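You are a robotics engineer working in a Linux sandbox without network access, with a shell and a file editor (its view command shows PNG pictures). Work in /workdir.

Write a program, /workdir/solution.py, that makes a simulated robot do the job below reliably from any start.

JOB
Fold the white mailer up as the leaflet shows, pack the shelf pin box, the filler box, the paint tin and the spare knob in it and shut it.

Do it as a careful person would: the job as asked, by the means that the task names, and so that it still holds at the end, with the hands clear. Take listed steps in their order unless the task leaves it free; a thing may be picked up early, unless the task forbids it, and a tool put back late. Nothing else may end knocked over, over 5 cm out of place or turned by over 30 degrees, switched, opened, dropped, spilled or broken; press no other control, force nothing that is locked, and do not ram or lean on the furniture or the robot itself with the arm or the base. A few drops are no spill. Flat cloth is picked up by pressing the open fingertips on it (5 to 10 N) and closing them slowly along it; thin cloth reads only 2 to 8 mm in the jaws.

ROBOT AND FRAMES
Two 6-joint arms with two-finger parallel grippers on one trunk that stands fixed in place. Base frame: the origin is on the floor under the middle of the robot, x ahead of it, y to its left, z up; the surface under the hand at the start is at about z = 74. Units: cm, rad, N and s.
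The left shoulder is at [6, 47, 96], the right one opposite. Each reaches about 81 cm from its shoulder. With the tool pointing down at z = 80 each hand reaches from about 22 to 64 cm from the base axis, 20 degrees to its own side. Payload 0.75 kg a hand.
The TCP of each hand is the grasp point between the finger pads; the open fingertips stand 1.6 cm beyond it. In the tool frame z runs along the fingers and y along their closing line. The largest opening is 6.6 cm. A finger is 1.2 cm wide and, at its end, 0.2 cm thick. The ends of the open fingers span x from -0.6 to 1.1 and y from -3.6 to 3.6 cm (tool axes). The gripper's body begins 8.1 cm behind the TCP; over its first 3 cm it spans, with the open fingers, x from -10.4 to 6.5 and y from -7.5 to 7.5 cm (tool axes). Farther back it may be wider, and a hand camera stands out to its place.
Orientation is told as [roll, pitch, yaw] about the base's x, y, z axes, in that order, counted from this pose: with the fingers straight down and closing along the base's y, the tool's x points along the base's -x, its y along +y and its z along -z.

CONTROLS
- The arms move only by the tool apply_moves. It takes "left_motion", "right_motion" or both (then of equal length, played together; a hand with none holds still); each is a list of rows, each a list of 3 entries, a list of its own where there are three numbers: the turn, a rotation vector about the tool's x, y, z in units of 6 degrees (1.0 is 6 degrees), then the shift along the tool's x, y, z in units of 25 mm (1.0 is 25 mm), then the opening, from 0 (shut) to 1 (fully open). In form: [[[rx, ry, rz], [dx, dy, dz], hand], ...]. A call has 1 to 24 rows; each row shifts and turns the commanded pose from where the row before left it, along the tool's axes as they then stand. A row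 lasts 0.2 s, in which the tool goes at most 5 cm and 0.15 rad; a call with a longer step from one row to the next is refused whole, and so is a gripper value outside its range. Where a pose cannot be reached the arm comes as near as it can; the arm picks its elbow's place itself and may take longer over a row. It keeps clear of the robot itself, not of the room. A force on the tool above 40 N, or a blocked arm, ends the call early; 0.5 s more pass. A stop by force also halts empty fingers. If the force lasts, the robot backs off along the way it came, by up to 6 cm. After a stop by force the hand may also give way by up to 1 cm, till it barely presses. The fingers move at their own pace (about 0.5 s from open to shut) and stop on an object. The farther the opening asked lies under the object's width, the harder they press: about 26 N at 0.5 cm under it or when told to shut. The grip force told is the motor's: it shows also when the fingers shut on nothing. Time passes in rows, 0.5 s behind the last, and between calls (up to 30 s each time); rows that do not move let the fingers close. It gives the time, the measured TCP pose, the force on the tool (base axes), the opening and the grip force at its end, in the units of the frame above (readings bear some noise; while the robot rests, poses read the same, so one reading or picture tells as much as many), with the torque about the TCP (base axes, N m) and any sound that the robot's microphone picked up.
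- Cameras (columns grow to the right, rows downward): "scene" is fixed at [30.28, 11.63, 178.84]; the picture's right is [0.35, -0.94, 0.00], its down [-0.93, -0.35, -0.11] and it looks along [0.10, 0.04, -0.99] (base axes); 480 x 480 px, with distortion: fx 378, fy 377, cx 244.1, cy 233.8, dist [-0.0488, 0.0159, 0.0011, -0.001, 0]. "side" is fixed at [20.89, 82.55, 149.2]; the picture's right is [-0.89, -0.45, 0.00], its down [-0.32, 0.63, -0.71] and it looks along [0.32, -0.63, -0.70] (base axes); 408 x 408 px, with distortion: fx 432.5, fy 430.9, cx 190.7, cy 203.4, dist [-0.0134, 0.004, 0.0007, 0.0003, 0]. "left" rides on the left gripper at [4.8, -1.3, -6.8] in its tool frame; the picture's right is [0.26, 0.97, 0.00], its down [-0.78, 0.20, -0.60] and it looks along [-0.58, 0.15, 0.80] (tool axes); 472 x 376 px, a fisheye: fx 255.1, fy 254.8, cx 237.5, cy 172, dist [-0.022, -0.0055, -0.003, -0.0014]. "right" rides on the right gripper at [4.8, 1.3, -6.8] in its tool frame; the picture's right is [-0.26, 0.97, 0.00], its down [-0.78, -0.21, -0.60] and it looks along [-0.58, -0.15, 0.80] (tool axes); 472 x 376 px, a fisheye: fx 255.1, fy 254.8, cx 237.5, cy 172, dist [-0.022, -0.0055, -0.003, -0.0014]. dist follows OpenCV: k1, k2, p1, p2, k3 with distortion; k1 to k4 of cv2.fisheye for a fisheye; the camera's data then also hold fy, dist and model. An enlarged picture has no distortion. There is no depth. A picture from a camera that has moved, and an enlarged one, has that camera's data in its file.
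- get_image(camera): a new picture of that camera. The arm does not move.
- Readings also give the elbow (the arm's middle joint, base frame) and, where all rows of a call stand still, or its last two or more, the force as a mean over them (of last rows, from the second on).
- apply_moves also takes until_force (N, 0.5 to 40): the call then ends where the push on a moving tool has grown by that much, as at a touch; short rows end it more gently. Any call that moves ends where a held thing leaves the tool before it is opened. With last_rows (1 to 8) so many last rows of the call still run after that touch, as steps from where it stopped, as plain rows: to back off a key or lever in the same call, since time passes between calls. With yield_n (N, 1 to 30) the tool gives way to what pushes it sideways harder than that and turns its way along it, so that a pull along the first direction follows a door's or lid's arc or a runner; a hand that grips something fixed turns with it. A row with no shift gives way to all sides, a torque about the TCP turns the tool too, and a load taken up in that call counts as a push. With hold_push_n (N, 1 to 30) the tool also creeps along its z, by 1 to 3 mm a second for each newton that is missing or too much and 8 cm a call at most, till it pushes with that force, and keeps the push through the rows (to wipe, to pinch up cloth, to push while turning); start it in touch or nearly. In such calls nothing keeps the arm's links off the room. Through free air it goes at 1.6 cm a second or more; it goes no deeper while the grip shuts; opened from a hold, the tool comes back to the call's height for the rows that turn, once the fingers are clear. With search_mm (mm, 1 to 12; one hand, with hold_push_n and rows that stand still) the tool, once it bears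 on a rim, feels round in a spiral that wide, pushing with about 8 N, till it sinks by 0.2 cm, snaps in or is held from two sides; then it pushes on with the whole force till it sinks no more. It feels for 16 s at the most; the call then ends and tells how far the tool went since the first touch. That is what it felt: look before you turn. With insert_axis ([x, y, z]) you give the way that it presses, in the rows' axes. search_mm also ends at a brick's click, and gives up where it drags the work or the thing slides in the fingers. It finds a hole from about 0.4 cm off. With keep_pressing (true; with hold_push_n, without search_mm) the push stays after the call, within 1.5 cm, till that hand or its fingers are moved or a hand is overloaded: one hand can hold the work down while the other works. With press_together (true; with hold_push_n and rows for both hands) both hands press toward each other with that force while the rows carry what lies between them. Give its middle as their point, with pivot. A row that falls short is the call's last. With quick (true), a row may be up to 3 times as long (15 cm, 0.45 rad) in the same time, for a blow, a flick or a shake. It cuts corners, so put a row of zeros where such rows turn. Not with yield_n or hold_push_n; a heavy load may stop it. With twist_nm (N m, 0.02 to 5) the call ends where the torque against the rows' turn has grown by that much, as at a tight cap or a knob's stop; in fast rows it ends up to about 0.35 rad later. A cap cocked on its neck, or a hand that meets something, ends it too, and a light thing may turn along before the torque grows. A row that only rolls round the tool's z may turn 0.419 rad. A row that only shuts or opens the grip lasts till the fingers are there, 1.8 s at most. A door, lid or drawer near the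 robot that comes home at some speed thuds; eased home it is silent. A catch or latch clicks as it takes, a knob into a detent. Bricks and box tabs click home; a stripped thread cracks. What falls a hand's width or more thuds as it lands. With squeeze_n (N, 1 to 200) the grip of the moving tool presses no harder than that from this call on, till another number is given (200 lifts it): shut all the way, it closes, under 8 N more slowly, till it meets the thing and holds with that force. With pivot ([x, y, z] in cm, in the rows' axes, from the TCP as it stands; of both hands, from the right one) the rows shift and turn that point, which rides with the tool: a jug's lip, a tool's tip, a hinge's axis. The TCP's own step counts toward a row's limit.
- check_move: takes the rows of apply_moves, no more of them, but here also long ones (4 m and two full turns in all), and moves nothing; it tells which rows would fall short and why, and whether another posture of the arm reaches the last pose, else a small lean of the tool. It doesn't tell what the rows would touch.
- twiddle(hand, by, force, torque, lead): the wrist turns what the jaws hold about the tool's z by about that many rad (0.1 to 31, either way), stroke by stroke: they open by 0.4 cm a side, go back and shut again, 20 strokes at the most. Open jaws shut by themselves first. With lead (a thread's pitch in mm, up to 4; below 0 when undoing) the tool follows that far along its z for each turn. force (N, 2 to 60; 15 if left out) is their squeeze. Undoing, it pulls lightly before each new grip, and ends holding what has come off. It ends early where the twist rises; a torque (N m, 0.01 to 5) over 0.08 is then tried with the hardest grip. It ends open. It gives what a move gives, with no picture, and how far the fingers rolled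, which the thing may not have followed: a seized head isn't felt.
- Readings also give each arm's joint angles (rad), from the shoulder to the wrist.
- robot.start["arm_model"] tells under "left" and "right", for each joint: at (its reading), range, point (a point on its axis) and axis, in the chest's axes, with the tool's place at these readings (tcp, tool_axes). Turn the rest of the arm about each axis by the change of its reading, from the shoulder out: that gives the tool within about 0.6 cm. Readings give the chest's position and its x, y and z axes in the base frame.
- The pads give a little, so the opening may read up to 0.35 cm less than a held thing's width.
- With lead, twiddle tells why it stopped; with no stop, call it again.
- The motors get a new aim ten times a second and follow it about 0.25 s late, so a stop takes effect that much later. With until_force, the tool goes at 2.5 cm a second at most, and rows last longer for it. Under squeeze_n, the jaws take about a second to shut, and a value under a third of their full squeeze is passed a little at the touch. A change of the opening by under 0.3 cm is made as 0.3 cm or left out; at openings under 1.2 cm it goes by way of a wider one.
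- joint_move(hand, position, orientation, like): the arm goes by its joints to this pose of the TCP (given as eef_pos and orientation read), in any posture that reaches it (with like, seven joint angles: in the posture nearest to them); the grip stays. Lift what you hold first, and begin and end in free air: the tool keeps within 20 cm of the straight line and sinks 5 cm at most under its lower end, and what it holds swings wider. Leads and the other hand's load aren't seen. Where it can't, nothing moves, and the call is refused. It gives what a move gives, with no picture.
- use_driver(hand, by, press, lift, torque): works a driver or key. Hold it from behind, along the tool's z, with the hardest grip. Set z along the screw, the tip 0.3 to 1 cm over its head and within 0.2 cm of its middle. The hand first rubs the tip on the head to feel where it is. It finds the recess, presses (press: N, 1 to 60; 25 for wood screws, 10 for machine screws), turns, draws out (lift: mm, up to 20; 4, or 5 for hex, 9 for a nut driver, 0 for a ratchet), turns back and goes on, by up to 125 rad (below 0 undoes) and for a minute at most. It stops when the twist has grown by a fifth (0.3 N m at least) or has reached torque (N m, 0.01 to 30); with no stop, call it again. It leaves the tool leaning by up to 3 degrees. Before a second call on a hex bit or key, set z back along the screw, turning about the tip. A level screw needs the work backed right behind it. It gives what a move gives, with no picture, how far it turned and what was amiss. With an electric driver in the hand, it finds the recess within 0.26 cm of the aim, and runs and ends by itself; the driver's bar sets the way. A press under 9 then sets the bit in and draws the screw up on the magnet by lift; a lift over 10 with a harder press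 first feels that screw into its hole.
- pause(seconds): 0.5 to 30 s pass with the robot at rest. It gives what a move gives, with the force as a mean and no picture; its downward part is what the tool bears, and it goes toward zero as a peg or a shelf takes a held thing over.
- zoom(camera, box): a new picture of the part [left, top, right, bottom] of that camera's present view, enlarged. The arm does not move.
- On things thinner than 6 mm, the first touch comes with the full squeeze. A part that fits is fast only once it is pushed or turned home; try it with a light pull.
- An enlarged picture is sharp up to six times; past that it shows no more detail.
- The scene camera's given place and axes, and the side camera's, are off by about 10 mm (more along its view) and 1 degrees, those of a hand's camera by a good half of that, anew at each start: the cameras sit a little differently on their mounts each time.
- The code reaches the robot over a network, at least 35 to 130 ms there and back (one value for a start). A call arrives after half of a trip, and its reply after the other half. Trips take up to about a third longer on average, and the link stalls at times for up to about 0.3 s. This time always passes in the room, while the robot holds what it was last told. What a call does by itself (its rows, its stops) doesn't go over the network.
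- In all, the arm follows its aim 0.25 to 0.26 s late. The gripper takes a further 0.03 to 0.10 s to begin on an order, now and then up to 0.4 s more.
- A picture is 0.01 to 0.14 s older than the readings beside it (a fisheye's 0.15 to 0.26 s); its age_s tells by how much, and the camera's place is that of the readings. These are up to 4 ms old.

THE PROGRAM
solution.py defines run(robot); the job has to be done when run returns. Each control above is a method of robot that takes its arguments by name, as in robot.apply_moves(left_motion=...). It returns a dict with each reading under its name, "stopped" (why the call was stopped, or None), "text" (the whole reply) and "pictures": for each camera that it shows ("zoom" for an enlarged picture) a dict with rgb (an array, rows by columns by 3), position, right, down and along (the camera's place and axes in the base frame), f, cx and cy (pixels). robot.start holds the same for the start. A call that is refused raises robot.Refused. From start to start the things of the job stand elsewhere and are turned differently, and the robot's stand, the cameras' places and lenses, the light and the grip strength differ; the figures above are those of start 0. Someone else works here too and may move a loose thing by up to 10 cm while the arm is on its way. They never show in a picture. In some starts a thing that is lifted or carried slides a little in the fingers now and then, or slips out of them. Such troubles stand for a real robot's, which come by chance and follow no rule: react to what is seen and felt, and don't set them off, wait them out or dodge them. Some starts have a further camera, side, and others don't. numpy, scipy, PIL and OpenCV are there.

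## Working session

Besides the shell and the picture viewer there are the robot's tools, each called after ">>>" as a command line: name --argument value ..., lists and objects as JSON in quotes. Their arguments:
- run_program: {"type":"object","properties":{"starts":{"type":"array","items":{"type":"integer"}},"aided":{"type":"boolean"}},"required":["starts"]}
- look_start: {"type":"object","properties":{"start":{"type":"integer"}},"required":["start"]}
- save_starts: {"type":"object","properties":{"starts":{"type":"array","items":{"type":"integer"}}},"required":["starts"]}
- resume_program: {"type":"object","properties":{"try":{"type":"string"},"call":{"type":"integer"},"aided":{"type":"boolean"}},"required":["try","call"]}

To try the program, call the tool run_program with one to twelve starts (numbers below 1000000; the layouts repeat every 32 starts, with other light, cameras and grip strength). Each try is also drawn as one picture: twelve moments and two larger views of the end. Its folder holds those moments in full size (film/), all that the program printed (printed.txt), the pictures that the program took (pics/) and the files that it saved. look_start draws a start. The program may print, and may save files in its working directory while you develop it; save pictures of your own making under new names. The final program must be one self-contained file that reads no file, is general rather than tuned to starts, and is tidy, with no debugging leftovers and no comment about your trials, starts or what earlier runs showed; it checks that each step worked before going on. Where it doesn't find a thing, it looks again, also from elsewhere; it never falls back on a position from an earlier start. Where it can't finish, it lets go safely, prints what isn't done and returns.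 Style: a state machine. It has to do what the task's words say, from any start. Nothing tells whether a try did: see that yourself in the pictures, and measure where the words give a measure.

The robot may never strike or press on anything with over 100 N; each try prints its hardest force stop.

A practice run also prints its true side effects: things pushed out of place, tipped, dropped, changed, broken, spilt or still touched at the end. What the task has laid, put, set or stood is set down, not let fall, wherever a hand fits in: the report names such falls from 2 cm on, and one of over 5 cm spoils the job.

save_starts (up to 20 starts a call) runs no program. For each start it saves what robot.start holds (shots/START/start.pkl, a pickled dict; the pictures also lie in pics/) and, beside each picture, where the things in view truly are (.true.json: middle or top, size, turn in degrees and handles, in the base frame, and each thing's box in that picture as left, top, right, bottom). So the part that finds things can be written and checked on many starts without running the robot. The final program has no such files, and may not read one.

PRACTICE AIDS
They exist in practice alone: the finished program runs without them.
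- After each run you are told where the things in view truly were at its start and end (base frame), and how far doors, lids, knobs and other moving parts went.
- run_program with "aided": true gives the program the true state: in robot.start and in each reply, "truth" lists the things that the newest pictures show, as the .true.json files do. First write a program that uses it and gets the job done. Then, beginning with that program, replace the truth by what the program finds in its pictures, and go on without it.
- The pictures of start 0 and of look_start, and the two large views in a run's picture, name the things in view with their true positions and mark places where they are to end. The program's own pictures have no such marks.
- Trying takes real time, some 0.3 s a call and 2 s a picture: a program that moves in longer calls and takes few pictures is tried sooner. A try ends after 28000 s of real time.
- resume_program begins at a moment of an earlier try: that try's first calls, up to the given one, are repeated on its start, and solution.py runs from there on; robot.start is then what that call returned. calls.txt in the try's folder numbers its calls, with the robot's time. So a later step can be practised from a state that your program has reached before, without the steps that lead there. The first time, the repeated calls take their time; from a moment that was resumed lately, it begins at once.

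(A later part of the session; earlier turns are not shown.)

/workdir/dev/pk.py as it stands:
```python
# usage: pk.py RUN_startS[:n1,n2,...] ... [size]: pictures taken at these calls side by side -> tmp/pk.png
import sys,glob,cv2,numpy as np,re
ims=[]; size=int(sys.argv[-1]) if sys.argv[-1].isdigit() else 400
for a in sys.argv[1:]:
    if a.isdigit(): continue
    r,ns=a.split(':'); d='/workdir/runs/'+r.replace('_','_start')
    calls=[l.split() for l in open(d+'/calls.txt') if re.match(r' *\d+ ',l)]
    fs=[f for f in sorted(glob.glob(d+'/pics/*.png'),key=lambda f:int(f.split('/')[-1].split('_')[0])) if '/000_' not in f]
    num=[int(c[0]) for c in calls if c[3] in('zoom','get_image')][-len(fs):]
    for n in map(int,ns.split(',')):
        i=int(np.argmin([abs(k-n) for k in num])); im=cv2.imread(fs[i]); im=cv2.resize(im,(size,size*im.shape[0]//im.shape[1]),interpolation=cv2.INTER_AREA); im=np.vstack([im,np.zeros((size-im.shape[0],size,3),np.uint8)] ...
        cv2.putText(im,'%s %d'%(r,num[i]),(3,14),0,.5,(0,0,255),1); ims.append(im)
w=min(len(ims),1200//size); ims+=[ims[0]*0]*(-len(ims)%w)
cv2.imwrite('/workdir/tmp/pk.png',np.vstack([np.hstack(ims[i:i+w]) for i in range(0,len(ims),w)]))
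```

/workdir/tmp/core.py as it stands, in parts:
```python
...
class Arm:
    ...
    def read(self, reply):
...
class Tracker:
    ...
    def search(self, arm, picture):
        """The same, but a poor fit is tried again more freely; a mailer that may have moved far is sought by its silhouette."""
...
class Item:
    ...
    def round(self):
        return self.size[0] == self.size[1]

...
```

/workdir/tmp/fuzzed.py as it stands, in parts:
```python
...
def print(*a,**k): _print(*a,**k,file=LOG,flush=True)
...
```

```bash
cd /workdir && for s in 44 48 53; do echo == $s; grep -B9 -A12 "Trouble while closing" runs/067_start$s/log.txt | cut -c1-190; done
```

```text
== 44
  look309l  0.77/144 est [36.2 22.1] 81 oL=24~7 TRUE [36.1, 22.4, 74.1] 80 F=86 B=68 feL=96 beL=94 oL=21 feR=90? beR=90? oR=24?
  look312l  0.74/131 est [36.3 22. ] 81 oL=23~7 TRUE [36.1, 22.4, 74.1] 80 F=91 B=77 feL=94 beL=92 oL=20 feR=90? beR=90? oR=24?
  look315l  0.72/123 est [36.3 22. ] 81 oL=24~7 TRUE [36.1, 22.4, 74.1] 80 F=89 B=88 feL=95 beL=94 oL=19 feR=90? beR=90? oR=24?
  risen@319 gap 0.00 Fz -0 TRUE [36.1, 22.4, 74.1] 80 F=89? B=88 feL=95 beL=94 oL=19 feR=90 beR=90? oR=90 tR=8 iR=6
  roll 90/90@322 gap 2.66 Fz 4 TRUE [36.1, 22.4, 74.1] 80 F=89 B=88? feL=96 beL=94 oL=19 feR=89 beR=89 oR=89 tR=98 iR=56
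  squeezed@326 gap 0.83 Fz -4 TRUE [36.1, 22.3, 74.2] 80 F=89? B=88 feL=96 beL=94 oL=19 feR=90 beR=90 oR=90 tR=72 iR=108
  SOUND 328 heard: click, click
  pushed@329 gap 0.94 Fz 15 TRUE [36.1, 22.3, 74.1] 80 F=89? B=88 feL=96 beL=94 oL=19 feR=90 beR=90 oR=90 tR=80 iR=100
  TEXT 330 stopped in row 2 (left hand): the force on the tool passed its limit at 40 N (the readings are from after the stop); the commanded pose is now the measured one
Trouble while closing the sides: stopped in row 2 (left hand): the force on the tool passed its limit at 40 N (the readings are from after the stop); the commanded pose is now the measured o
   at play < follow < jaws < let_go < click < roll < close_sides Trouble
  trouble@331 gap 2.27 Fz 0 TRUE [36.2, 22.4, 74.1] 80 feL=94 beL=91 oL=19
STATE close_sides t=602 n=331 cpu=35 wall=775
  look342l  0.82/195 est [35.9 22.1] 78  TRUE [35.9, 22.1, 74.1] 78 feL=91 beL=91 oL=19?
drag by front to [ 42.   8. -90.]
 stroke front {} w1 m0.64
  look345l  0.65/54 est [36. 22.] 79  TRUE [35.9, 22.1, 74.1] 78 feL=91 beL=91? oL=19?
  look353l  0.65/76 est [42.  8.] -90  TRUE [42.0, 7.8, 74.1] -90 feL=91 beL=91? oL=19?
  look356l  0.68/179 est [41.9  7.7] -90  TRUE [42.0, 7.8, 74.1] -90 feL=91 beL=91 oL=19
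  look359r  0.62/134 est [41.9  7.7] -90  TRUE [42.0, 7.8, 74.1] -90 feL=91 beL=91? oL=19?
  held@367 gap 4.25 Fz 12 TRUE [42.0, 7.8, 74.3] -90 tilt 1 feL=91? beL=91? oL=19?
  look369l  0.68/174 est [41.8  7.3] -90  TRUE [42.0, 7.8, 74.3] -90 tilt 1 feL=91? beL=91? oL=19?
== 48
 stroke front {} w1 m0.56
  look334l  0.62/67 est [35.9 16.3] 80  TRUE [35.4, 16.5, 74.1] 80 feL=91 beL=84? oL=20?
  look342l  0.64/81 est [42.  12.4] -90  TRUE [41.5, 12.6, 74.1] -89 feL=91 beL=84? oL=20?
  look345l  0.67/192 est [42.  12.3] -90  TRUE [41.5, 12.6, 74.1] -89 feL=91 beL=84 oL=19
  look348r  0.60/140 est [41.9 12.3] -90  TRUE [41.5, 12.6, 74.1] -89 feL=91 beL=84? oL=19?
  held@357 gap 4.24 Fz 13 TRUE [41.5, 12.5, 74.5] -90 tilt 3 feL=91? beL=84? oL=19?
  look359l  0.69/182 est [41.8 11.8] -90  TRUE [41.5, 12.5, 74.5] -90 tilt 3 feL=91? beL=84? oL=19?
  risen@363 gap 0.00 Fz 1 TRUE [41.4, 12.4, 74.3] -90 tilt 1 feL=91 beL=84? oL=90 tL=11 iL=9
  TEXT 365 stopped in row 4 (left hand): the force on the tool passed its limit at 46 N (the readings are from after the stop); the commanded pose is now the measured one
Trouble while closing the sides: stopped in row 4 (left hand): the force on the tool passed its limit at 46 N (the readings are from after the stop); the commanded pose is now the measured o
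   at play < follow < trace < trace < roll < close_sides < step Trouble
  trouble@366 gap 2.88 Fz 2 TRUE [41.4, 12.2, 74.2] -89 feL=93 beL=92 oL=90 tL=90 iL=7
STATE close_sides t=637 n=366 cpu=37 wall=849
  look376l  0.62/134 est [41.8 12. ] -90  TRUE [41.4, 12.2, 74.1] -89 feL=91 beL=86 oL=51? tL=49
  look379l  0.65/201 est [41.9 12. ] -89  TRUE [41.4, 12.2, 74.1] -89 feL=91 beL=86 oL=51 tL=49
  look382l  0.65/217 est [41.9 12. ] -89 iL=5~9 TRUE [41.4, 12.2, 74.1] -89 feL=91 beL=86 oL=51 tL=49
  look385l  0.66/225 est [41.9 12. ] -89  TRUE [41.4, 12.2, 74.1] -89 feL=91 beL=86 oL=51 tL=49
  look388l  0.69/210 est [41.9 12. ] -90  TRUE [41.4, 12.2, 74.1] -89 feL=91 beL=86 oL=51 tL=49
  look391r  0.58/144 est [41.9 12. ] -90  TRUE [41.4, 12.2, 74.1] -89 feL=91 beL=86? oL=51? tL=49
  held@401 gap 4.28 Fz 14 TRUE [41.4, 12.2, 74.4] -90 tilt 2 feL=91? beL=86? oL=51? tL=49?
  look403l  0.71/198 est [41.9 11.7] -90  TRUE [41.4, 12.2, 74.4] -90 tilt 2 feL=91? beL=86? oL=51? tL=49?
  risen@407 gap 6.60 Fz 2 TRUE [41.4, 12.1, 74.3] -90 tilt 1 feL=91 beL=86? oL=51 tL=49
== 53
  look340l  0.71/68 est [38.5 23.1] 79  TRUE [38.3, 23.6, 74.1] 78 feL=84? beL=88? oL=20?
  look348l  0.72/87 est [42.1  7.6] -91  TRUE [41.7, 7.9, 74.1] -91 feL=84? beL=88? oL=20?
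  look351l  0.69/148 est [42.   7.5] -91  TRUE [41.7, 7.9, 74.1] -91 feL=84 beL=88 oL=19
  look354r  0.74/136 est [42.   7.5] -91  TRUE [41.7, 7.9, 74.1] -91 feL=84 beL=88? oL=19?
  held@363 gap 4.17 Fz 13 TRUE [41.8, 7.9, 74.5] -91 tilt 3 feL=84? beL=88? oL=19?
  look365l  0.69/137 est [41.8  6.9] -92  TRUE [41.8, 7.9, 74.5] -91 tilt 3 feL=84? beL=88? oL=19?
  risen@369 gap 0.00 Fz 2 TRUE [41.7, 7.8, 74.4] -92 tilt 1 feL=90 beL=88? oL=90 tL=8 iL=7
  roll 90/90@372 gap 2.85 Fz 32 TRUE [41.7, 7.5, 74.1] -92 feL=99 beL=99 oL=91 tL=91 iL=7
  TEXT 373 stopped in row 3 (left hand): the force on the tool passed its limit at 44 N (the readings are from after the stop); the commanded pose is now the measured one
Trouble while closing the sides: stopped in row 3 (left hand): the force on the tool passed its limit at 44 N (the readings are from after the stop); the commanded pose is now the measured o
   at play < follow < trace < trace < click < roll < close_sides Trouble
  trouble@374 gap 3.16 Fz 0 TRUE [41.8, 7.3, 74.1] -92 feL=96 beL=96 oL=91 tL=90 iL=6
STATE close_sides t=663 n=374 cpu=36 wall=878
  look384l  0.70/222 est [41.3  5.7] -86 iL=5~9 TRUE [41.0, 6.0, 74.1] -87 feL=90 beL=89 oL=51 tL=51
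  look387l  0.61/136 est [41.3  5.6] -87  TRUE [41.0, 6.0, 74.1] -87 feL=90 beL=89 oL=51? tL=51
  look390l  0.64/139 est [41.3  5.5] -87 iL=5~9 TRUE [41.0, 6.0, 74.1] -87 feL=90 beL=89 oL=51 tL=51
  look393l  0.65/178 est [41.3  5.5] -87  TRUE [41.0, 6.0, 74.1] -87 feL=90 beL=89 oL=51 tL=51
  look396l  0.62/172 est [41.3  5.5] -87  TRUE [41.0, 6.0, 74.1] -87 feL=90 beL=89 oL=51 tL=51
  look399r  0.65/136 est [41.3  5.5] -87  TRUE [41.0, 6.0, 74.1] -87 feL=90 beL=89? oL=51? tL=51
  held@409 gap 4.21 Fz 14 TRUE [41.1, 6.0, 74.2] -87 feL=90? beL=89? oL=51? tL=51?
  look411l  0.63/153 est [41.3  5.5] -87  TRUE [41.1, 6.0, 74.2] -87 feL=90? beL=89? oL=51? tL=51?
  risen@415 gap 6.55 Fz 2 TRUE [41.1, 6.0, 74.2] -87 feL=90 beL=89? oL=51 tL=51
```

```bash
cd /workdir && python dev/pk.py 067_53:363,369,372,374 067_48:357,363,366 067_44:367,376 400; grep -n "held\|risen\|roll 90" runs/067_start{36,42,43,44,45,46,47,49,50,63}/log.txt | grep -v "^.*wL\|^.*wR" | awk -F: '{print $1,$3}' | sed 's/runs.067_start//; s/.log.txt//' | grep -B1 -A1 risen | cut -c1-150
```

```text
36   held@297 gap 6.56 Fz 24 TRUE [37.4, 22.1, 74.1] 81 F=84 B=70 feL=91 beL=94 oL=22 feR=90? beR=92? oR=23?
36   risen@309 gap 0.00 Fz -3 TRUE [37.4, 22.1, 74.1] 81 F=87? B=88 feL=92 beL=95 oL=20 feR=90 beR=92? oR=90 tR=9 iR=7
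36   TEXT 311 stopped in row 6 (left hand)
--
36   held@356 gap 4.21 Fz 16 TRUE [45.6, 6.2, 74.1] -80 feL=84? beL=91? oL=20?
36   risen@363 gap 0.00 Fz 3 TRUE [45.6, 6.2, 74.2] -80 feL=90 beL=91? oL=90 tL=10 iL=7
36   TEXT 365 stopped in row 1 (left hand)
--
42   held@309 gap 6.55 Fz 20 TRUE [42.4, 15.1, 74.1] -111 F=84 B=65 feL=92? beL=89? oL=22? feR=90 beR=88 oR=21
42   risen@324 gap 0.00 Fz -0 TRUE [42.4, 15.1, 74.2] -111 F=90 B=88? feL=92 beL=89? oL=90 tL=8 iL=6 feR=88 beR=86 oR=19
42   roll 90/90@327 gap 2.70 Fz 5 TRUE [42.4, 15.1, 74.1] -111 F=90 B=88? feL=92 beL=90 oL=90 tL=99 iL=50 feR=89 beR=86 oR=19
42   held@368 gap 4.18 Fz 25 TRUE [42.2, 13.0, 74.1] 69 feR=87? beR=81? oR=19?
42   risen@374 gap 0.00 Fz -3 TRUE [42.2, 13.0, 74.2] 69 feR=90 beR=81? oR=90 tR=9 iR=7
42   TEXT 376 stopped in row 6 (left hand)
--
43   held@350 gap 6.54 Fz 22 TRUE [36.1, 22.9, 74.1] 79 F=85 B=68 feL=95 beL=95 oL=22 feR=94? beR=90? oR=24?
43   risen@362 gap 0.00 Fz -4 TRUE [36.1, 22.9, 74.1] 79 F=89? B=87 feL=94 beL=95 oL=20 feR=94 beR=90? oR=90 tR=10 iR=8
43   TEXT 364 stopped in row 1 (left hand)
--
43   held@409 gap 4.17 Fz 13 TRUE [42.2, 10.3, 74.4] -90 tilt 2 feL=89? beL=93? oL=20?
43   risen@415 gap 0.00 Fz 2 TRUE [42.1, 10.2, 74.2] -90 tilt 1 feL=90 beL=93? oL=90 tL=10 iL=8
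43   roll 90/90@418 gap 2.67 Fz 7 TRUE [42.1, 10.1, 74.1] -90 feL=92 beL=93 oL=90 tL=99 iL=48
--
44   held@307 gap 6.55 Fz 22 TRUE [36.1, 22.4, 74.1] 80 F=86 B=68 feL=96 beL=94 oL=21 feR=90? beR=90? oR=24?
44   risen@319 gap 0.00 Fz -0 TRUE [36.1, 22.4, 74.1] 80 F=89? B=88 feL=95 beL=94 oL=19 feR=90 beR=90? oR=90 tR=8 iR=6
44   roll 90/90@322 gap 2.66 Fz 4 TRUE [36.1, 22.4, 74.1] 80 F=89 B=88? feL=96 beL=94 oL=19 feR=89 beR=89 oR=89 tR=98 iR=56
44   held@367 gap 4.25 Fz 12 TRUE [42.0, 7.8, 74.3] -90 tilt 1 feL=91? beL=91? oL=19?
44   risen@373 gap 0.00 Fz 1 TRUE [42.0, 7.7, 74.3] -90 tilt 1 feL=91 beL=91? oL=90 tL=9 iL=7
44   roll 90/90@376 gap 2.63 Fz 7 TRUE [41.9, 7.6, 74.1] -90 feL=91 beL=91 oL=90 tL=99 iL=49
--
45   held@305 gap 6.56 Fz 24 TRUE [35.8, 18.1, 74.1] 79 F=88 B=66 feL=95 beL=92 oL=21 feR=92? beR=89? oR=24?
45   risen@317 gap 0.00 Fz 2 TRUE [35.8, 18.1, 74.1] 79 F=88? B=86 feL=95 beL=92 oL=20 feR=92 beR=89? oR=90 tR=9 iR=6
45   roll 90/90@320 gap 2.72 Fz 4 TRUE [35.9, 18.1, 74.1] 79 F=88 B=86? feL=95 beL=92 oL=20 feR=91 beR=90 oR=90 tR=99 iR=52
45   held@364 gap 4.22 Fz 13 TRUE [39.9, 13.2, 74.5] -92 tilt 2 feL=91? beL=89? oL=20?
45   risen@370 gap 0.00 Fz 1 TRUE [39.8, 13.0, 74.2] -92 feL=91 beL=89? oL=90 tL=8 iL=6
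45   roll 90/90@373 gap 2.65 Fz 7 TRUE [39.8, 12.9, 74.1] -92 feL=90 beL=90 oL=90 tL=99 iL=46
--
46   held@300 gap 6.53 Fz 23 TRUE [31.9, 20.3, 74.1] 90 F=84 B=67 feL=94 beL=89 oL=21 feR=90? beR=90? oR=24?
46   risen@312 gap 0.00 Fz 2 TRUE [32.0, 20.3, 74.1] 90 F=89? B=87 feL=94 beL=90 oL=20 feR=90 beR=90? oR=90 tR=9 iR=6
46   roll 90/90@315 gap 2.53 Fz 7 TRUE [32.0, 20.3, 74.1] 90 F=90 B=87? feL=95 beL=91 oL=20 feR=90 beR=90 oR=90 tR=99 iR=54
--
46   held@361 gap 4.22 Fz 12 TRUE [39.9, 18.0, 74.3] -82 tilt 1 feL=90? beL=85? oL=19?
46   risen@367 gap 0.00 Fz 2 TRUE [39.9, 17.9, 74.1] -82 feL=90 beL=85? oL=90 tL=10 iL=8
46   roll 90/90@370 gap 2.78 Fz 7 TRUE [39.9, 17.9, 74.1] -82 feL=90 beL=90 oL=90 tL=99 iL=49
--
47   held@401 gap 6.55 Fz 24 TRUE [35.9, 22.4, 74.1] 81 F=84 B=67 feL=92 beL=90 oL=21 feR=91? beR=92? oR=24?
47   risen@413 gap 0.00 Fz -3 TRUE [36.0, 22.4, 74.2] 81 F=90? B=87? feL=91 beL=88 oL=19 feR=91 beR=92 oR=90 tR=10 iR=7
47   TEXT 415 stopped in row 5 (left hand)
--
47   held@465 gap 4.16 Fz 13 TRUE [41.7, 9.3, 74.3] -90 tilt 1 feL=88? beL=89? oL=20?
47   risen@471 gap 0.00 Fz 1 TRUE [41.6, 9.2, 74.2] -90 feL=90 beL=89? oL=90 tL=7 iL=6
47   roll 90/90@474 gap 2.89 Fz 3 TRUE [41.6, 9.2, 74.1] -90 feL=90 beL=90 oL=90 tL=99 iL=49
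--
49   held@334 gap 6.55 Fz 16 TRUE [42.1, 9.5, 74.2] -101 F=85 B=64 feL=92 beL=87? oL=22? feR=93 beR=90 oR=21
49   risen@354 gap 0.00 Fz 2 TRUE [42.0, 9.5, 74.2] -100 tilt 1 F=90 B=87? feL=92 beL=87? oL=90 tL=9 iL=7 feR=87 beR=85 oR=20
49   roll 90/90@357 gap 2.75 Fz 7 TRUE [42.0, 9.5, 74.1] -100 F=90 B=87? feL=91 beL=90 oL=90 tL=99 iL=50 feR=86 beR=84 oR=19
49   held@398 gap 4.20 Fz 20 TRUE [39.9, 9.6, 74.3] 71 tilt 1 feR=82? beR=76? oR=20?
49   risen@404 gap 0.00 Fz 2 TRUE [39.8, 9.5, 74.2] 71 tilt 1 feR=90 beR=76? oR=90 tR=10 iR=8
49   roll 90/90@407 gap 2.65 Fz 8 TRUE [39.8, 9.5, 74.1] 71 feR=90 beR=90 oR=90 tR=99 iR=49
--
50   held@319 gap 6.58 Fz 22 TRUE [35.7, 24.0, 74.1] 80 F=86 B=64 feL=94 beL=95 oL=21 feR=92? beR=90? oR=22?
50   risen@334 gap 0.00 Fz -4 TRUE [35.7, 24.0, 74.1] 80 F=91 B=88? feL=94 beL=96 oL=19 feR=92 beR=90? oR=90 tR=11 iR=8
50   roll 90/90@337 gap 2.46 Fz 5 TRUE [35.8, 24.0, 74.1] 80 F=91 B=88? feL=95 beL=96 oL=19 feR=92 beR=91 oR=90 tR=99 iR=56
--
50   held@384 gap 4.21 Fz 12 TRUE [39.8, 19.9, 74.6] -81 tilt 3 feL=86? beL=92? oL=20?
50   risen@390 gap 0.00 Fz 2 TRUE [39.7, 19.7, 74.3] -81 tilt 1 feL=90 beL=92? oL=90 tL=12 iL=10
50   roll 90/90@393 gap 2.62 Fz 8 TRUE [39.7, 19.5, 74.1] -81 feL=91 beL=92 oL=90 tL=99 iL=50
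--
63   held@340 gap 6.55 Fz 24 TRUE [32.4, 21.4, 74.1] 90 F=84 B=68 feL=96 beL=90 oL=22 feR=90? beR=90? oR=24?
63   risen@352 gap 0.00 Fz 2 TRUE [32.4, 21.4, 74.2] 90 F=88 B=88? feL=93 beL=88 oL=20 feR=90 beR=90? oR=90 tR=8 iR=6
63   roll 90/90@355 gap 2.60 Fz 4 TRUE [32.4, 21.4, 74.1] 90 F=88 B=88? feL=93 beL=88 oL=20 feR=89 beR=89 oR=89 tR=98 iR=56
63   held@395 gap 4.20 Fz 13 TRUE [40.2, 18.0, 74.2] -90 feL=90? beL=87? oL=20?
63   risen@401 gap 0.00 Fz 2 TRUE [40.2, 18.0, 74.2] -90 feL=90 beL=87? oL=90 tL=8 iL=6
63   roll 90/90@404 gap 2.86 Fz 6 TRUE [40.2, 18.0, 74.1] -90 feL=90 beL=90 oL=90 tL=99 iL=51
```

View /workdir/tmp/pk.png

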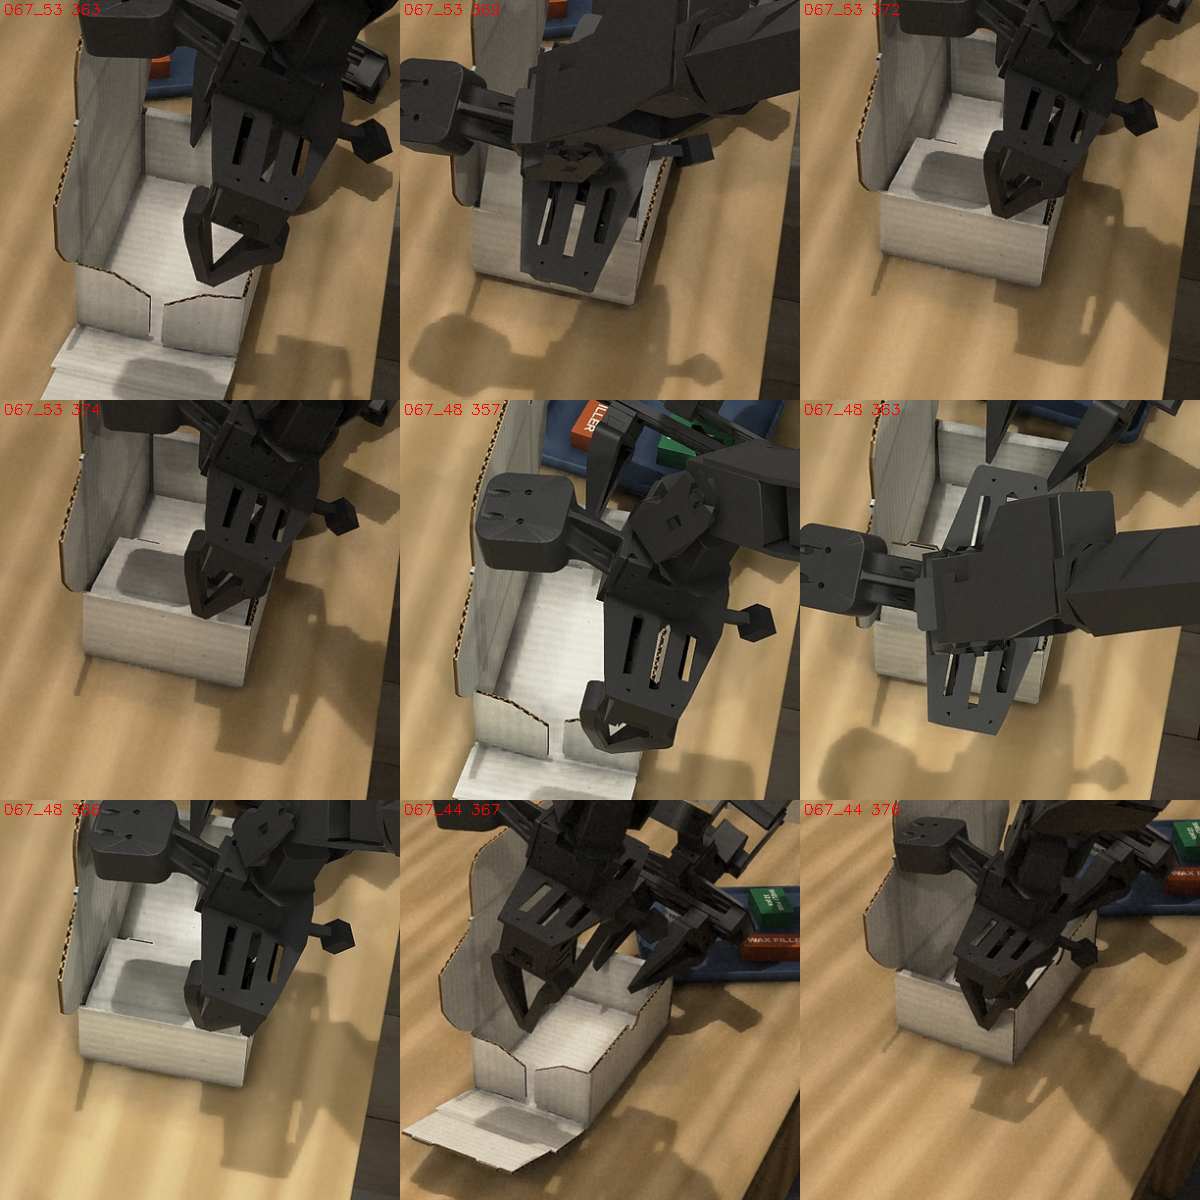

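```bash
cd /workdir && cat > tmp/a.py <<'E'
import glob,re,numpy as np
for f in sorted(glob.glob('/workdir/runs/0[56]*_start*/log.txt')):
    L=open(f).read().splitlines()
    for i,l in enumerate(L):
        if 'held@' in l and re.search(r'gap 4\.',l) and i+3<len(L) and 'look' in L[i+1] and 'risen' in L[i+2] and 'TRUE' in l:
            k=[j for j in range(i) if re.match(r'  look\d+l',L[j])]
            if not k: continue
            g=lambda s,p:np.array([float(x) for x in re.findall(r'-?\d+\.?\d*',re.search(p,s).group(1))])
            try:
                e0,e1=g(L[k[-1]],r'est (\[.*?\] \S+)'),g(L[i+1],r'est (\[.*?\] \S+)'); t0,t1,t2=[g(s,r'TRUE (\[.*?\] \S+)') for s in (L[k[-1]],L[i+1],L[i+2])]
            except Exception as e: continue
            a=np.radians(t0[3]); R=np.array([[np.cos(a),np.sin(a)],[-np.sin(a),np.cos(a)]]); sx=1 if 'oR=' in L[i+2] else -1
            nx=[s for s in L[i+3:i+6] if 'roll 90' in s or 'Trouble' in s][:1]
            print(f[14:25],sx,'est',(R@(e1-e0)[:2]*[sx,1]).round(1),'%.0f'%(e1-e0)[2],'true',(R@(t2-t0)[:2]*[sx,1]).round(1),'%.0f'%(t2-t0)[3],'z %.1f'%(t1[2]-74.1),re.findall(r'i[LR]=\d+|Trouble',nx[0]) if nx else '')
E
python tmp/a.py | tail -60; grep -n "def hold(" -A48 src/60_hands.py
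```

```text
065_start18 -1 est [-0.4 -0.2] 0 true [-0.1 -0.1] -1 z 0.3 ['iL=52']
065_start19 -1 est [-0.3 -0. ] 0 true [-0.1  0. ] -1 z 0.2 ['iL=50']
065_start20 -1 est [-0.5 -0.1] -2 true [-0.2  0.1] -1 z 0.2 ['iL=47']
065_start22 -1 est [-0.2 -0.1] 0 true [-0.1 -0. ] 0 z 0.0 ['iL=52']
065_start23 -1 est [-0.2 -0. ] 0 true [-0.1  0.1] -1 z 0.1 ['iL=51']
065_start23 -1 est [-0.1 -0. ] 0 true [-0.1  0.1] 0 z 0.1 ['iL=62']
065_start24 -1 est [-0.5 -0.1] 0 true [-0.2 -0. ] 0 z 0.3 ['iL=45']
065_start25 1 est [-0.2  0.1] 0 true [0. 0.] 0 z 0.1 ['iR=55']
065_start26 -1 est [-0.2 -0.2] -1 true [-0.   0.1] -1 z 0.1 ['iL=52']
065_start27 -1 est [-0.2  0.1] -1 true [-0.1  0. ] 0 z 0.2 ['iL=51']
065_start28 -1 est [-0.3 -0. ] 0 true [-0.1 -0. ] 0 z 0.1 ['iL=53']
065_start29 -1 est [-0.5 -0.1] -1 true [-0.2  0. ] -1 z 0.3 ['iL=51']
065_start30 -1 est [-0.2 -0. ] -1 true [-0.   0.1] -1 z 0.1 ['iL=52']
067_start36 -1 est [-0.2 -0.1] 0 true [-0.  0.] 0 z 0.1 ['iL=46']
067_start42 1 est [-0.1  0.1] 0 true [-0.   0.1] 0 z 0.0 ['iR=48']
067_start43 -1 est [-0.5 -0.1] -1 true [-0.2 -0. ] 0 z 0.3 ['iL=48']
067_start44 -1 est [-0.4 -0.1] 0 true [-0.1 -0. ] 0 z 0.2 ['iL=49']
067_start45 -1 est [-0.6 -0.1] -1 true [-0.3  0. ] -1 z 0.4 ['iL=46']
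067_start46 -1 est [-0.3 -0.1] -1 true [-0.2 -0. ] -1 z 0.2 ['iL=49']
067_start47 -1 est [-0.3 -0. ] 0 true [-0.1  0.1] 0 z 0.2 ['iL=49']
067_start48 -1 est [-0.5 -0.2] 0 true [-0.2 -0.1] -1 z 0.4 ['Trouble']
067_start48 -1 est [-0.3 -0. ] 0 true [-0.1 -0. ] -1 z 0.3 ['iL=53']
067_start49 1 est [-0.3 -0.1] 1 true [-0.1  0.1] 1 z 0.2 ['iR=49']
067_start50 -1 est [-0.6 -0.2] 0 true [-0.3 -0.1] -1 z 0.5 ['iL=50']
067_start53 -1 est [-0.6 -0.2] -1 true [-0.1  0. ] -1 z 0.4 ['iL=7']
067_start53 -1 est [-0.  0.] 0 true [-0.   0.1] 0 z 0.1 ['iL=55']
067_start63 -1 est [-0.2 -0.2] 0 true [-0.  0.] 0 z 0.1 ['iL=51']
365:    def hold(self, stroke):
366-        """The right hand's open fingers press the mailer down by a flap, or with their sides by two ears or a closed side."""
367-        arm, holds = self.right, (self.best_hold(stroke, self.box.frame, spare) for spare in (.7, 0, -.7))
368-        T = next((T for T in holds if T is not None), None)
369-        if T is None:
370-            raise Trouble('the right hand finds no hold')
371-        n, high = 'LR'[int(T[0, 3] > 0)], T[2, 3] > 3
372-        self.lift_hold()
373-        views = self.box.frame @ ([pose(leaning(lean, 90 - 90 * SIGN[n] + aside, 0), (SIGN[n] * x, -1, 10))
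374-                                   for x in (14, 17) for lean in (45, 54) for aside in (0, -20, 20)] if high else [shift(z=3.5) @ T])
375-        ease = np.minimum(reach_margin('right', views[:, None], 1), free_distance('right', inverse('right', views), OPEN, self.obstacles(arm)) / 20)
376-        self.travel(arm, views[np.minimum(ease, .1).argmax()], OPEN, 1)
377-        self.box.look(arm)
378-        if high:
379-            closed = 'outer ' + n in self.box.locked
380-            if not closed:
381-                T = ear_tops(self.box.angles, n)[0] @ pose(T[:3, :3]) @ shift(*-FLANK)
382-            arm.jaws(RIDGE_GAP if closed else OPEN, rows=1)
383-            self.travel(arm, self.box.frame @ shift(z=2.2) @ T, wrist=1)
384-        self.holding = True
385-        self.trace(arm, [shift(z=1) @ T])
386-        self.trace(arm, [T], push=19 if high else 15, speed=.35)
387-        arm.level()
388-        if high:
389-            self.box.disturb(.4, 2)
390-            self.box.expect({name: self.box.angles[name] for name in ('front', 'back', 'outer ' + n, 'front ear ' + n, 'back ear ' + n)}, 7)
391-        self.note('held', arm=arm)
392-
393-    def draw_walls(self, n, goal):
394-        """The right hand's fingers, lying on side n's ears, close and sink so that the walls come to these angles."""
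395-        arm, box = self.right, self.box
396-        steps = through(list(goal), [[box.angles[wall] for wall in goal], list(goal.values())], 2.5)
397-        frames, widths = map(np.array, zip(*[ear_tops({**box.angles, **step}, n) for step in steps]))
398-        self.trace(arm, frames @ inv(frames[0]) @ inv(box.frame) @ arm.aimed_pose(), arm.grip + widths - widths[0])
399-        arm.level()
400-        box.disturb(.3, 1.5)
401-        box.expect(goal, 6)
402-
403-    def lift_hold(self):
404-        arm = self.right
405-        if self.holding:
406-            arm.push, self.holding = 0., False
407-            arm.line(shift(z=2.2 if self.box.locked else 5) @ arm.aimed_pose())
408-            self.box.disturb(.5, 2)
409-            self.box.expect({wall: min(self.box.angles[wall], 83) for wall in ('front', 'back')}, 6)
410-
411-    def release(self):
412-        if self.holding:
413-            self.lift_hold()
```

```bash
cd /workdir && sed -n 1,177p src/60_hands.py; python tmp/a.py | awk '{print}' | grep -v "true \[-\?0\.[0-3 ]" | head -20
```

```text
# ---------------------------------------------------------------- hands at work on the mailer

RIDGE_GAP = 4.2    # of the fingers that hold the mailer by a closed side
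PARKED = {'left': np.array([0, -.3, 1.9, 0, 1.3, 0]), 'right': np.array([.2, -.3, 1.9, 0, 1.3, 0])}


def pinch_stroke(angles, name, grip, path, gap, back=4., **details):
    """Comes in along the fingers, pinches a panel and takes it through a list of folds."""
    shapes = [{**angles, **step} for step in path]
    poses = [placed(shape)[INDEX[name]] @ grip for shape in shapes]
    closed = name in EARS and angles['inner ' + name[-1]] > 78
    touch = (name, *side_names(name[-1]), 'back ear ' + name[-1]) if closed else (name, PANELS[name].parent)
    return Stroke([poses[0] @ shift(z=-back), poses[0]] + poses, [gap, gap] + [2 * HALF] * len(poses),
                  [angles, angles] + shapes, touch, name=name, **details)


def bearing(name, point, shape, R):
    """The pose, turned as R, in which the shut fingers just bear on a panel's underside near a point of the flat blank."""
    move, panel = placed(shape)[INDEX[name]], PANELS[name]
    normal, shifts = -move[:3, 2], np.arange(0, 4, .07)
    near = np.stack(np.meshgrid(*[np.arange(-4, 4.1, .25)] * 2), -1).reshape(-1, 2) + point
    near = (apply(move, np.insert(near[within(panel.outline, near)], 2, 0, 1)) - apply(move, [(*point, 0)])) @ R
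    blocked = finger_distance(near - shifts[:, None, None] * (normal @ R), 0).min(-1) < .05
    tip = apply(move, [(*point, 0)])[0] + normal * shifts[blocked].max(initial=0)
    return pose(R, tip)


def push_stroke(name, point, shapes, turns, release, touch=(), **details):
    """The shut fingers bear on a panel through the shapes, and go back with it as far as the shape numbered release."""
    poses = [bearing(name, p, shape, R) for p, shape, R in zip(np.broadcast_to(point, (len(shapes), 2)), shapes, turns)]
    order = [*range(len(poses)), *range(len(poses) - 2, release - 1, -1)]
    first, last = (shift(*placed(shapes[k])[INDEX[name], :3, 2] * -.9) @ poses[k] for k in (0, release))
    return Stroke([first @ shift(z=-4), first, *(poses[k] for k in order), last @ shift(z=-5)], 0,
                  [shapes[k] for k in (0, 0, *order, release)], (name, *touch), name=name, peak=2 + len(poses), **details)


def leaning(lean, azimuth, roll):
    """A hand's turn, in degrees: its wrist leans toward the azimuth, and without a roll the depth camera is uppermost."""
    return spin(2, azimuth * DEG) @ spin(1, lean * DEG) @ spin(0, np.pi) @ spin(2, roll * DEG)


def turning(first, last, roll, sx, shares):
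    """Turns on the way from one (lean, azimuth) to another, mirrored for the side with sx = -1."""
    return [leaning(lean, 90 - sx * (90 - azimuth), sx * roll)
            for lean, azimuth in first + np.subtract(last, first) * shares[:, None]]


def ear_tops(angles, n):
    """The frame between the top corners of a side's ears, and how far apart these are."""
    moves = placed(angles)
    front, back = (apply(moves[INDEX[wall + ' ear ' + n]], [(SIGN[n] * 11.05, y, HALF)])[0] for wall, y in (('front', -10.86), ('back', 10.86)))
    _, y, z = back - front
    return pose(spin(0, np.arctan2(z, y)), (front + back) / 2), np.hypot(y, z)


def slanted(sx, sy, degrees):
    return sx * np.sin(degrees * DEG), sy * np.cos(degrees * DEG)


def both_ways(grip):
    return grip, grip @ FLIP


def through(names, corners, step=6.):
    """Folds in small steps along a list of angle tuples."""
    corners = np.array(corners, float).reshape(-1, len(names))
    rows = [corners[0]]
    for a, b in zip(corners, corners[1:]):
        rows += list(np.linspace(a, b, int(abs(b - a).max() / step) + 2)[1:])
    return [dict(zip(names, row)) for row in rows]


class Hands:
    """Looking, reaching, pinching and dragging."""

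    def __init__(self, robot):
        self.robot = robot
        self.arms = {side: Arm(robot, side) for side in SHOULDER}
        self.left, self.right = self.arms['left'], self.arms['right']
        self.left.partner, self.right.partner = self.right, self.left
        self.box = Tracker(self.arms)
        self.room = None
        self.holding = False
        self.rng = np.random.default_rng(0)
        self.setbacks = 0          # troubles since a step last went through
        self.fumbles = collections.Counter()    # pinches for dragging that failed, by panel
        self.sure = False          # the mailer has just been found unmoved, after a close look that did not show it
        self.under_way = []        # the sets of folds that the present stroke may leave
        self.skew = np.zeros(3)    # what the scene camera's places are off by

    def obstacles(self, arm):
        return np.vstack([apply(self.box.frame, card(self.box.angles)), self.room.points, arm.partner.outline()])

    def travel(self, arm, T, gap=None, wrist=None):
        """Takes the hand through free air to a pose in the base frame."""
        gap = arm.grip if gap is None else gap
        if arm.adrift:
            arm.resync()
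        way = route(arm.side, arm.aim + arm.offset, arm.aim_for(T, wrist) + arm.offset, max(gap, arm.gap), self.obstacles(arm),
                    4.5 if arm.gripping else 2, self.rng)
        if way is None:
            raise Trouble('no free way for the %s hand' % arm.side)
        for q in way:
            arm.cross(q - arm.offset, gap)
        miss = gap_between(forward(arm.side, arm.links()), forward(arm.side, arm.aim))
        if np.linalg.norm(miss[:3]) > 3 or np.linalg.norm(miss[3:]) > 6 * DEG:
            arm.resync()
            raise Trouble('the %s hand did not arrive' % arm.side)
        arm.learn_lag()

    def trace(self, arm, poses, gaps=None, **options):
        arm.trace(self.box.frame @ np.array(poses), gaps, **options)

    def look(self, arm):
        if not self.box.look(arm) and not self.sure:
            raise Unseen('the mailer is not where it was expected')

    def vantages(self, arm, target, nearest, farthest):
        """Free poses from which the hand's camera looks down on a point, and the effort of going to each."""
        rng = self.rng
        turns = leaning(*rng.uniform([0, -180, -180], [65, 180, 180], (2000, 3)).T)
        sights = apply(arm.mount, SIGHT * rng.uniform(nearest, farthest, (len(turns), 1)))
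        poses = pose(turns, target - np.einsum('nij,nj->ni', turns, sights))
        q = inverse(arm.side, poses)
        effort = np.linalg.norm((q - arm.aim) * [4, 4, 3, 1, 1.5, .7], axis=1)
        usable = np.flatnonzero((joint_room(q) > .05) & ((poses @ arm.mount)[:, 2, :3] @ SIGHT < -.55))
        usable = usable[np.argsort(effort[usable] + rng.uniform(0, 3, len(usable)))[:150]]
        usable = usable[free_distance(arm.side, q[usable], OPEN, self.obstacles(arm)) > 3 + 2 * arm.gripping][:50]
        return poses[usable], effort[usable]

    def viewpoints(self, arm):
        """Such poses for the mailer, the most telling first."""
        box, points = self.box, card(self.box.angles)
        weights = np.maximum([box.doubt.get(NAMES[i], 0) for i in CARD_OWNER], .5) ** 2
        poses, effort = self.vantages(arm, apply(box.frame, [np.average(points, 0, weights) / 2 + points.mean(0) / 2])[0], 21, 30)
        clear = clear_of_fingers(arm.sample, arm.mount)
        left = np.array([Sight(arm.sample, clear, *box.prior(arm, inv(box.frame) @ T)).promise() for T in poses]).reshape(-1, 25)
        return poses[np.argsort(np.log(np.hypot(left[:, 9:], 1.2 * DEG)).sum(1) + .4 * np.log(left[:, 6:9]).sum(1) + .15 * effort)]

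    def overview(self, arm, names=(), within=2.5):
        """Looks at the mailer from well chosen places until it is found and these creases' angles are known."""
        failed = []
        for _ in range(4):
            T = next((T for T in self.viewpoints(arm) if all(np.linalg.norm((T - F)[:3, 0]) > .6 for F in failed)), None)
            if T is not None:
                self.travel(arm, T, 0 if arm.gripping else OPEN, 1)
                if not self.box.look(arm):
                    failed.append(T)
                    self.box.disturb(2, 6)
                elif all(self.box.doubt[name] < within for name in names):
                    return
        if len(failed) == 4 or self.box.slide.any():
            raise Trouble('the mailer is not where it was expected')

    def check(self, arm, doubt, cm=.7, degrees=3, hidden=()):
        """After a stroke: measures the mailer's place, and which of the possible folds it has."""
        box, folds = self.box, next(iter(self.under_way), {})
        box.disturb(cm, degrees)
        box.expect({name: angle for name, angle in box.angles.items() if angle > 5 and box.doubt[name] < 3}, 3)
        box.outcomes = self.under_way
        box.expect(folds, doubt)
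        self.overview(arm, set(folds) - box.locked - set(hidden))
        self.under_way = []

    def undertake(self, *outcomes):
        """Notes the sets of folds that a stroke may leave: these, or the present ones."""
        self.under_way = [*outcomes, {name: self.box.angles[name] for name in outcomes[0]}]

    def park(self, arm):
        self.travel(arm, forward(arm.side, PARKED[arm.side]), OPEN, 1)

    def make_room(self, arm):
        if abs(arm.partner.aim - PARKED[arm.partner.side]).max() > .2:
            self.park(arm.partner)
```

```bash
cd /workdir && grep -n "^class Tracker" -A105 src/40_arm.py; grep -n "def let_go" -A14 src/60_hands.py; grep -n "def jaws" -B2 -A22 src/40_arm.py
```

```text
211:class Tracker:
212-    """Estimates the mailer's place and folds, and the arms' joint offsets, from the hand cameras."""
213-
214-    def __init__(self, arms):
215-        self.arms = arms
216-        self.x = np.zeros(16)    # the mailer's x, y, yaw and height, then each arm's offsets
217-        self.P = np.diag(np.r_[1, 1, 1, .2, np.tile(np.array([.6, .6, .8, 1.5, 1.5, 1.5]) * DEG, 2)] ** 2)
218-        self.angles = dict.fromkeys(NAMES[1:], 0.)
219-        self.doubt = dict.fromkeys(NAMES[1:], .3)
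220-        self.slide = np.zeros(3)
221-        self.outcomes = []    # the folds that the last stroke may have left
222-        self.locked = set()   # creases that the closed sides hold fast
223-
224-    @property
225-    def spot(self):
226-        return self.x[:3]
227-
228-    @property
229-    def frame(self):
230-        return shift(z=self.x[3]) @ on_table(self.x[:3])
231-
232-    def disturb(self, cm, degrees, spot=None):
233-        """The mailer may have slid and turned by about this much."""
234-        if spot is not None:
235-            self.x[:3] = spot
236-        self.slide = np.hypot(self.slide, [cm, cm, degrees * DEG])
237-
238-    def expect(self, angles, doubt):
239-        for name in set(angles) - self.locked:
240-            narrow = name.startswith('top')    # no picture tells this crease from the next
241-            self.angles[name], self.doubt[name] = angles[name], min(doubt, 5.5) if narrow else doubt
242-
243-    def lock(self, angles):
244-        self.expect(angles, 1)
245-        self.locked |= set(angles)
246-
247-    def hand(self, arm):
248-        return inv(self.frame) @ arm.pose()
249-
250-    def prior(self, arm, hand, folds=()):
251-        loose = np.r_[[.5] * 3, [1.3 * DEG] * 3] * (1 if arm.seen else 2)
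252-        spread = np.r_[self.slide + 1e-3, loose, np.array(list(self.doubt.values())) * DEG]
253-        return hand @ arm.mount, hand[:3, 3], {**self.angles, **{name: folds[name] for name in set(folds) - self.locked}}, spread
254-
255-    def fit(self, arm, picture):
256-        """The best fit over the possible outcomes; None if there is none."""
257-        fitters = [EdgeFit(picture, *self.prior(arm, self.hand(arm), folds)) for folds in self.outcomes or [{}]]
258-        fits = [dict(fit, fitter=fitter, spot=self.spot.copy()) for fitter in fitters for fit in [fitter.solve()] if fit]
259-        return max(fits, key=lambda fit: fit['score'], default=None)
260-
261-    def search(self, arm, picture):
262-        """The same, but a poor fit is tried again more freely; a mailer that may have moved far is sought by its silhouette."""
263-        spot, slide = self.spot.copy(), self.slide
264-        fits = [self.fit(arm, picture)]
265-        if slide[0] > 2:
266-            view = TopView(picture, arm.pose() @ arm.mount)
267-            self.x[:3], _ = view.find(view.only(view.white), faces(self.angles), spot, 12, spot[2] + np.arange(-24, 25, 4) * DEG)
268-        if slide[0] > 2 or slide[0] < 1 and fits[0] and fits[0]['share'] < LEAST_SHARE + .1:
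269-            self.slide = np.array([1.2, 1.2, 4 * DEG])
270-            fits.append(self.fit(arm, picture))
271-            self.x[:3], self.slide = spot, slide
272-        return max(filter(None, fits), key=lambda fit: fit['score'], default=None)
273-
274-    def look(self, arm):
275-        """Takes a picture with this hand and, if the mailer is recognised in it, updates everything."""
276-        fit = self.search(arm, arm.picture())
277-        if fit is None or fit['share'] < LEAST_SHARE:
278-            return False
279-        if fit['good'].sum() < 15:    # a glimpse confirms a place that is known, but measures nothing
280-            return self.slide[0] < .8
281-        self.x[:3] = fit['spot']
282-        move, angles = fit['fitter'].state(fit['z'])
283-        for name, sd in zip(NAMES[1:], np.sqrt(np.diag(fit['covariance'])[9:]) / DEG):
284-            due, found = (fit[key][fit['owner'] == INDEX[name]].sum() for key in ('weight', 'good'))
285-            doubt = self.doubt[name]
286-            if due > 8 and found < .22 * due:    # the panel is not where it is thought to be
287-                angles[name], doubt = self.angles[name], min(30, max(1.3 * doubt, 6 + .3 * abs(self.angles[name])))
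288-            elif sd < .5 * doubt:
289-                doubt = max(1.5 * sd, .3 + .01 * angles[name])
290-            self.expect({name: angles[name]}, doubt)
291-        unsure = [{name: angle for name, angle in folds.items() if self.doubt[name] > 5} for folds in self.outcomes]
292-        self.outcomes = [folds for folds in unsure if folds]
293-        hand = self.hand(arm)
294-        A = np.c_[np.array([[1, 0, 0, 0, 0, 0], [0, 1, 0, 0, 0, 0], [-hand[1, 3], hand[0, 3], 0, 0, 0, 1]]).T, np.eye(6)]
295-        self.update(arm, move @ hand, A @ fit['covariance'][:9, :9] @ A.T)
296-        return True
297-
298-    def update(self, arm, hand, noise):
299-        own = slice(4, 10) if arm.side == 'left' else slice(10, 16)
300-
301-        def predicted(x):
302-            return inv(shift(z=x[3]) @ on_table(x[:3])) @ forward(arm.side, arm.links() + x[own])
303-
304-        self.P[:3, :3] += np.diag(self.slide ** 2)
305-        now = predicted(self.x)
306-        H = np.stack([gap_between(now, predicted(self.x + e)) / 1e-5 for e in 1e-5 * np.eye(16)], 1)
307-        S = H @ self.P @ H.T + noise + np.diag(np.r_[[.2] * 3, [.5 * DEG] * 3] ** 2)
308-        gain = self.P @ H.T @ np.linalg.inv(S)
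309-        self.x += gain @ gap_between(now, hand)
310-        self.P -= gain @ H @ self.P
311-        self.slide = np.zeros(3)
312-        self.arms['left'].offset, self.arms['right'].offset = self.x[4:10].copy(), self.x[10:].copy()
313-        arm.trim = gap_between(forward(arm.side, arm.links() + arm.offset), self.frame @ hand)
314-        arm.seen = True
439:    def let_go(self, arm, gap, back=4.):
440-        arm.relax()
441-        arm.jaws(gap)
442-        arm.line(arm.aimed_pose() @ shift(z=-back))
443-
444-    def back_off(self, arm):
445-        """Lets go of whatever the hand has or holds down, and draws it up."""
446-        pressing = self.holding and arm is self.right
447-        arm.relax()
448-        arm.aim = arm.links()
449-        steps = [lambda: arm.jaws(min(OPEN, arm.gap + 2.5)), arm.resync, lambda: arm.line(shift(z=2) @ arm.aimed_pose() @ shift(z=-5))]
450-        for step in [self.lift_hold] if pressing else steps:
451-            try:
452-                step()
453-            except (Trouble, self.robot.Refused) as trouble:
183-        self.trace(way, np.linspace(self.grip, self.grip if gap is None else gap, len(way) + 1)[1:], **options)
184-
185:    def jaws(self, gap, squeeze=200, rows=3):
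186-        self.follow([self.aim] * rows, gap, squeeze_n=squeeze)
187-
188-    def wait(self, seconds):
189-        self.read(self.robot.pause(seconds=seconds))
190-
191-    def calibrate(self):
192-        self.resync()
193-        self.jaws(OPEN)
194-        self.sample = self.picture()
195-        self.mount = find_mount(self.sample, self.side, self.gap)
196-
197-    def picture(self):
198-        """A picture is older than the readings, so the hand has to rest first."""
199-        self.wait(.5)
200-        return self.robot.get_image(camera=self.side)['pictures'][self.side]
201-
202-    def outline(self):
203-        return arm_outline(self.side, self.q + self.offset, self.gap)
204-
205-
206-# ---------------------------------------------------------------- keeping track of the mailer
207-
```

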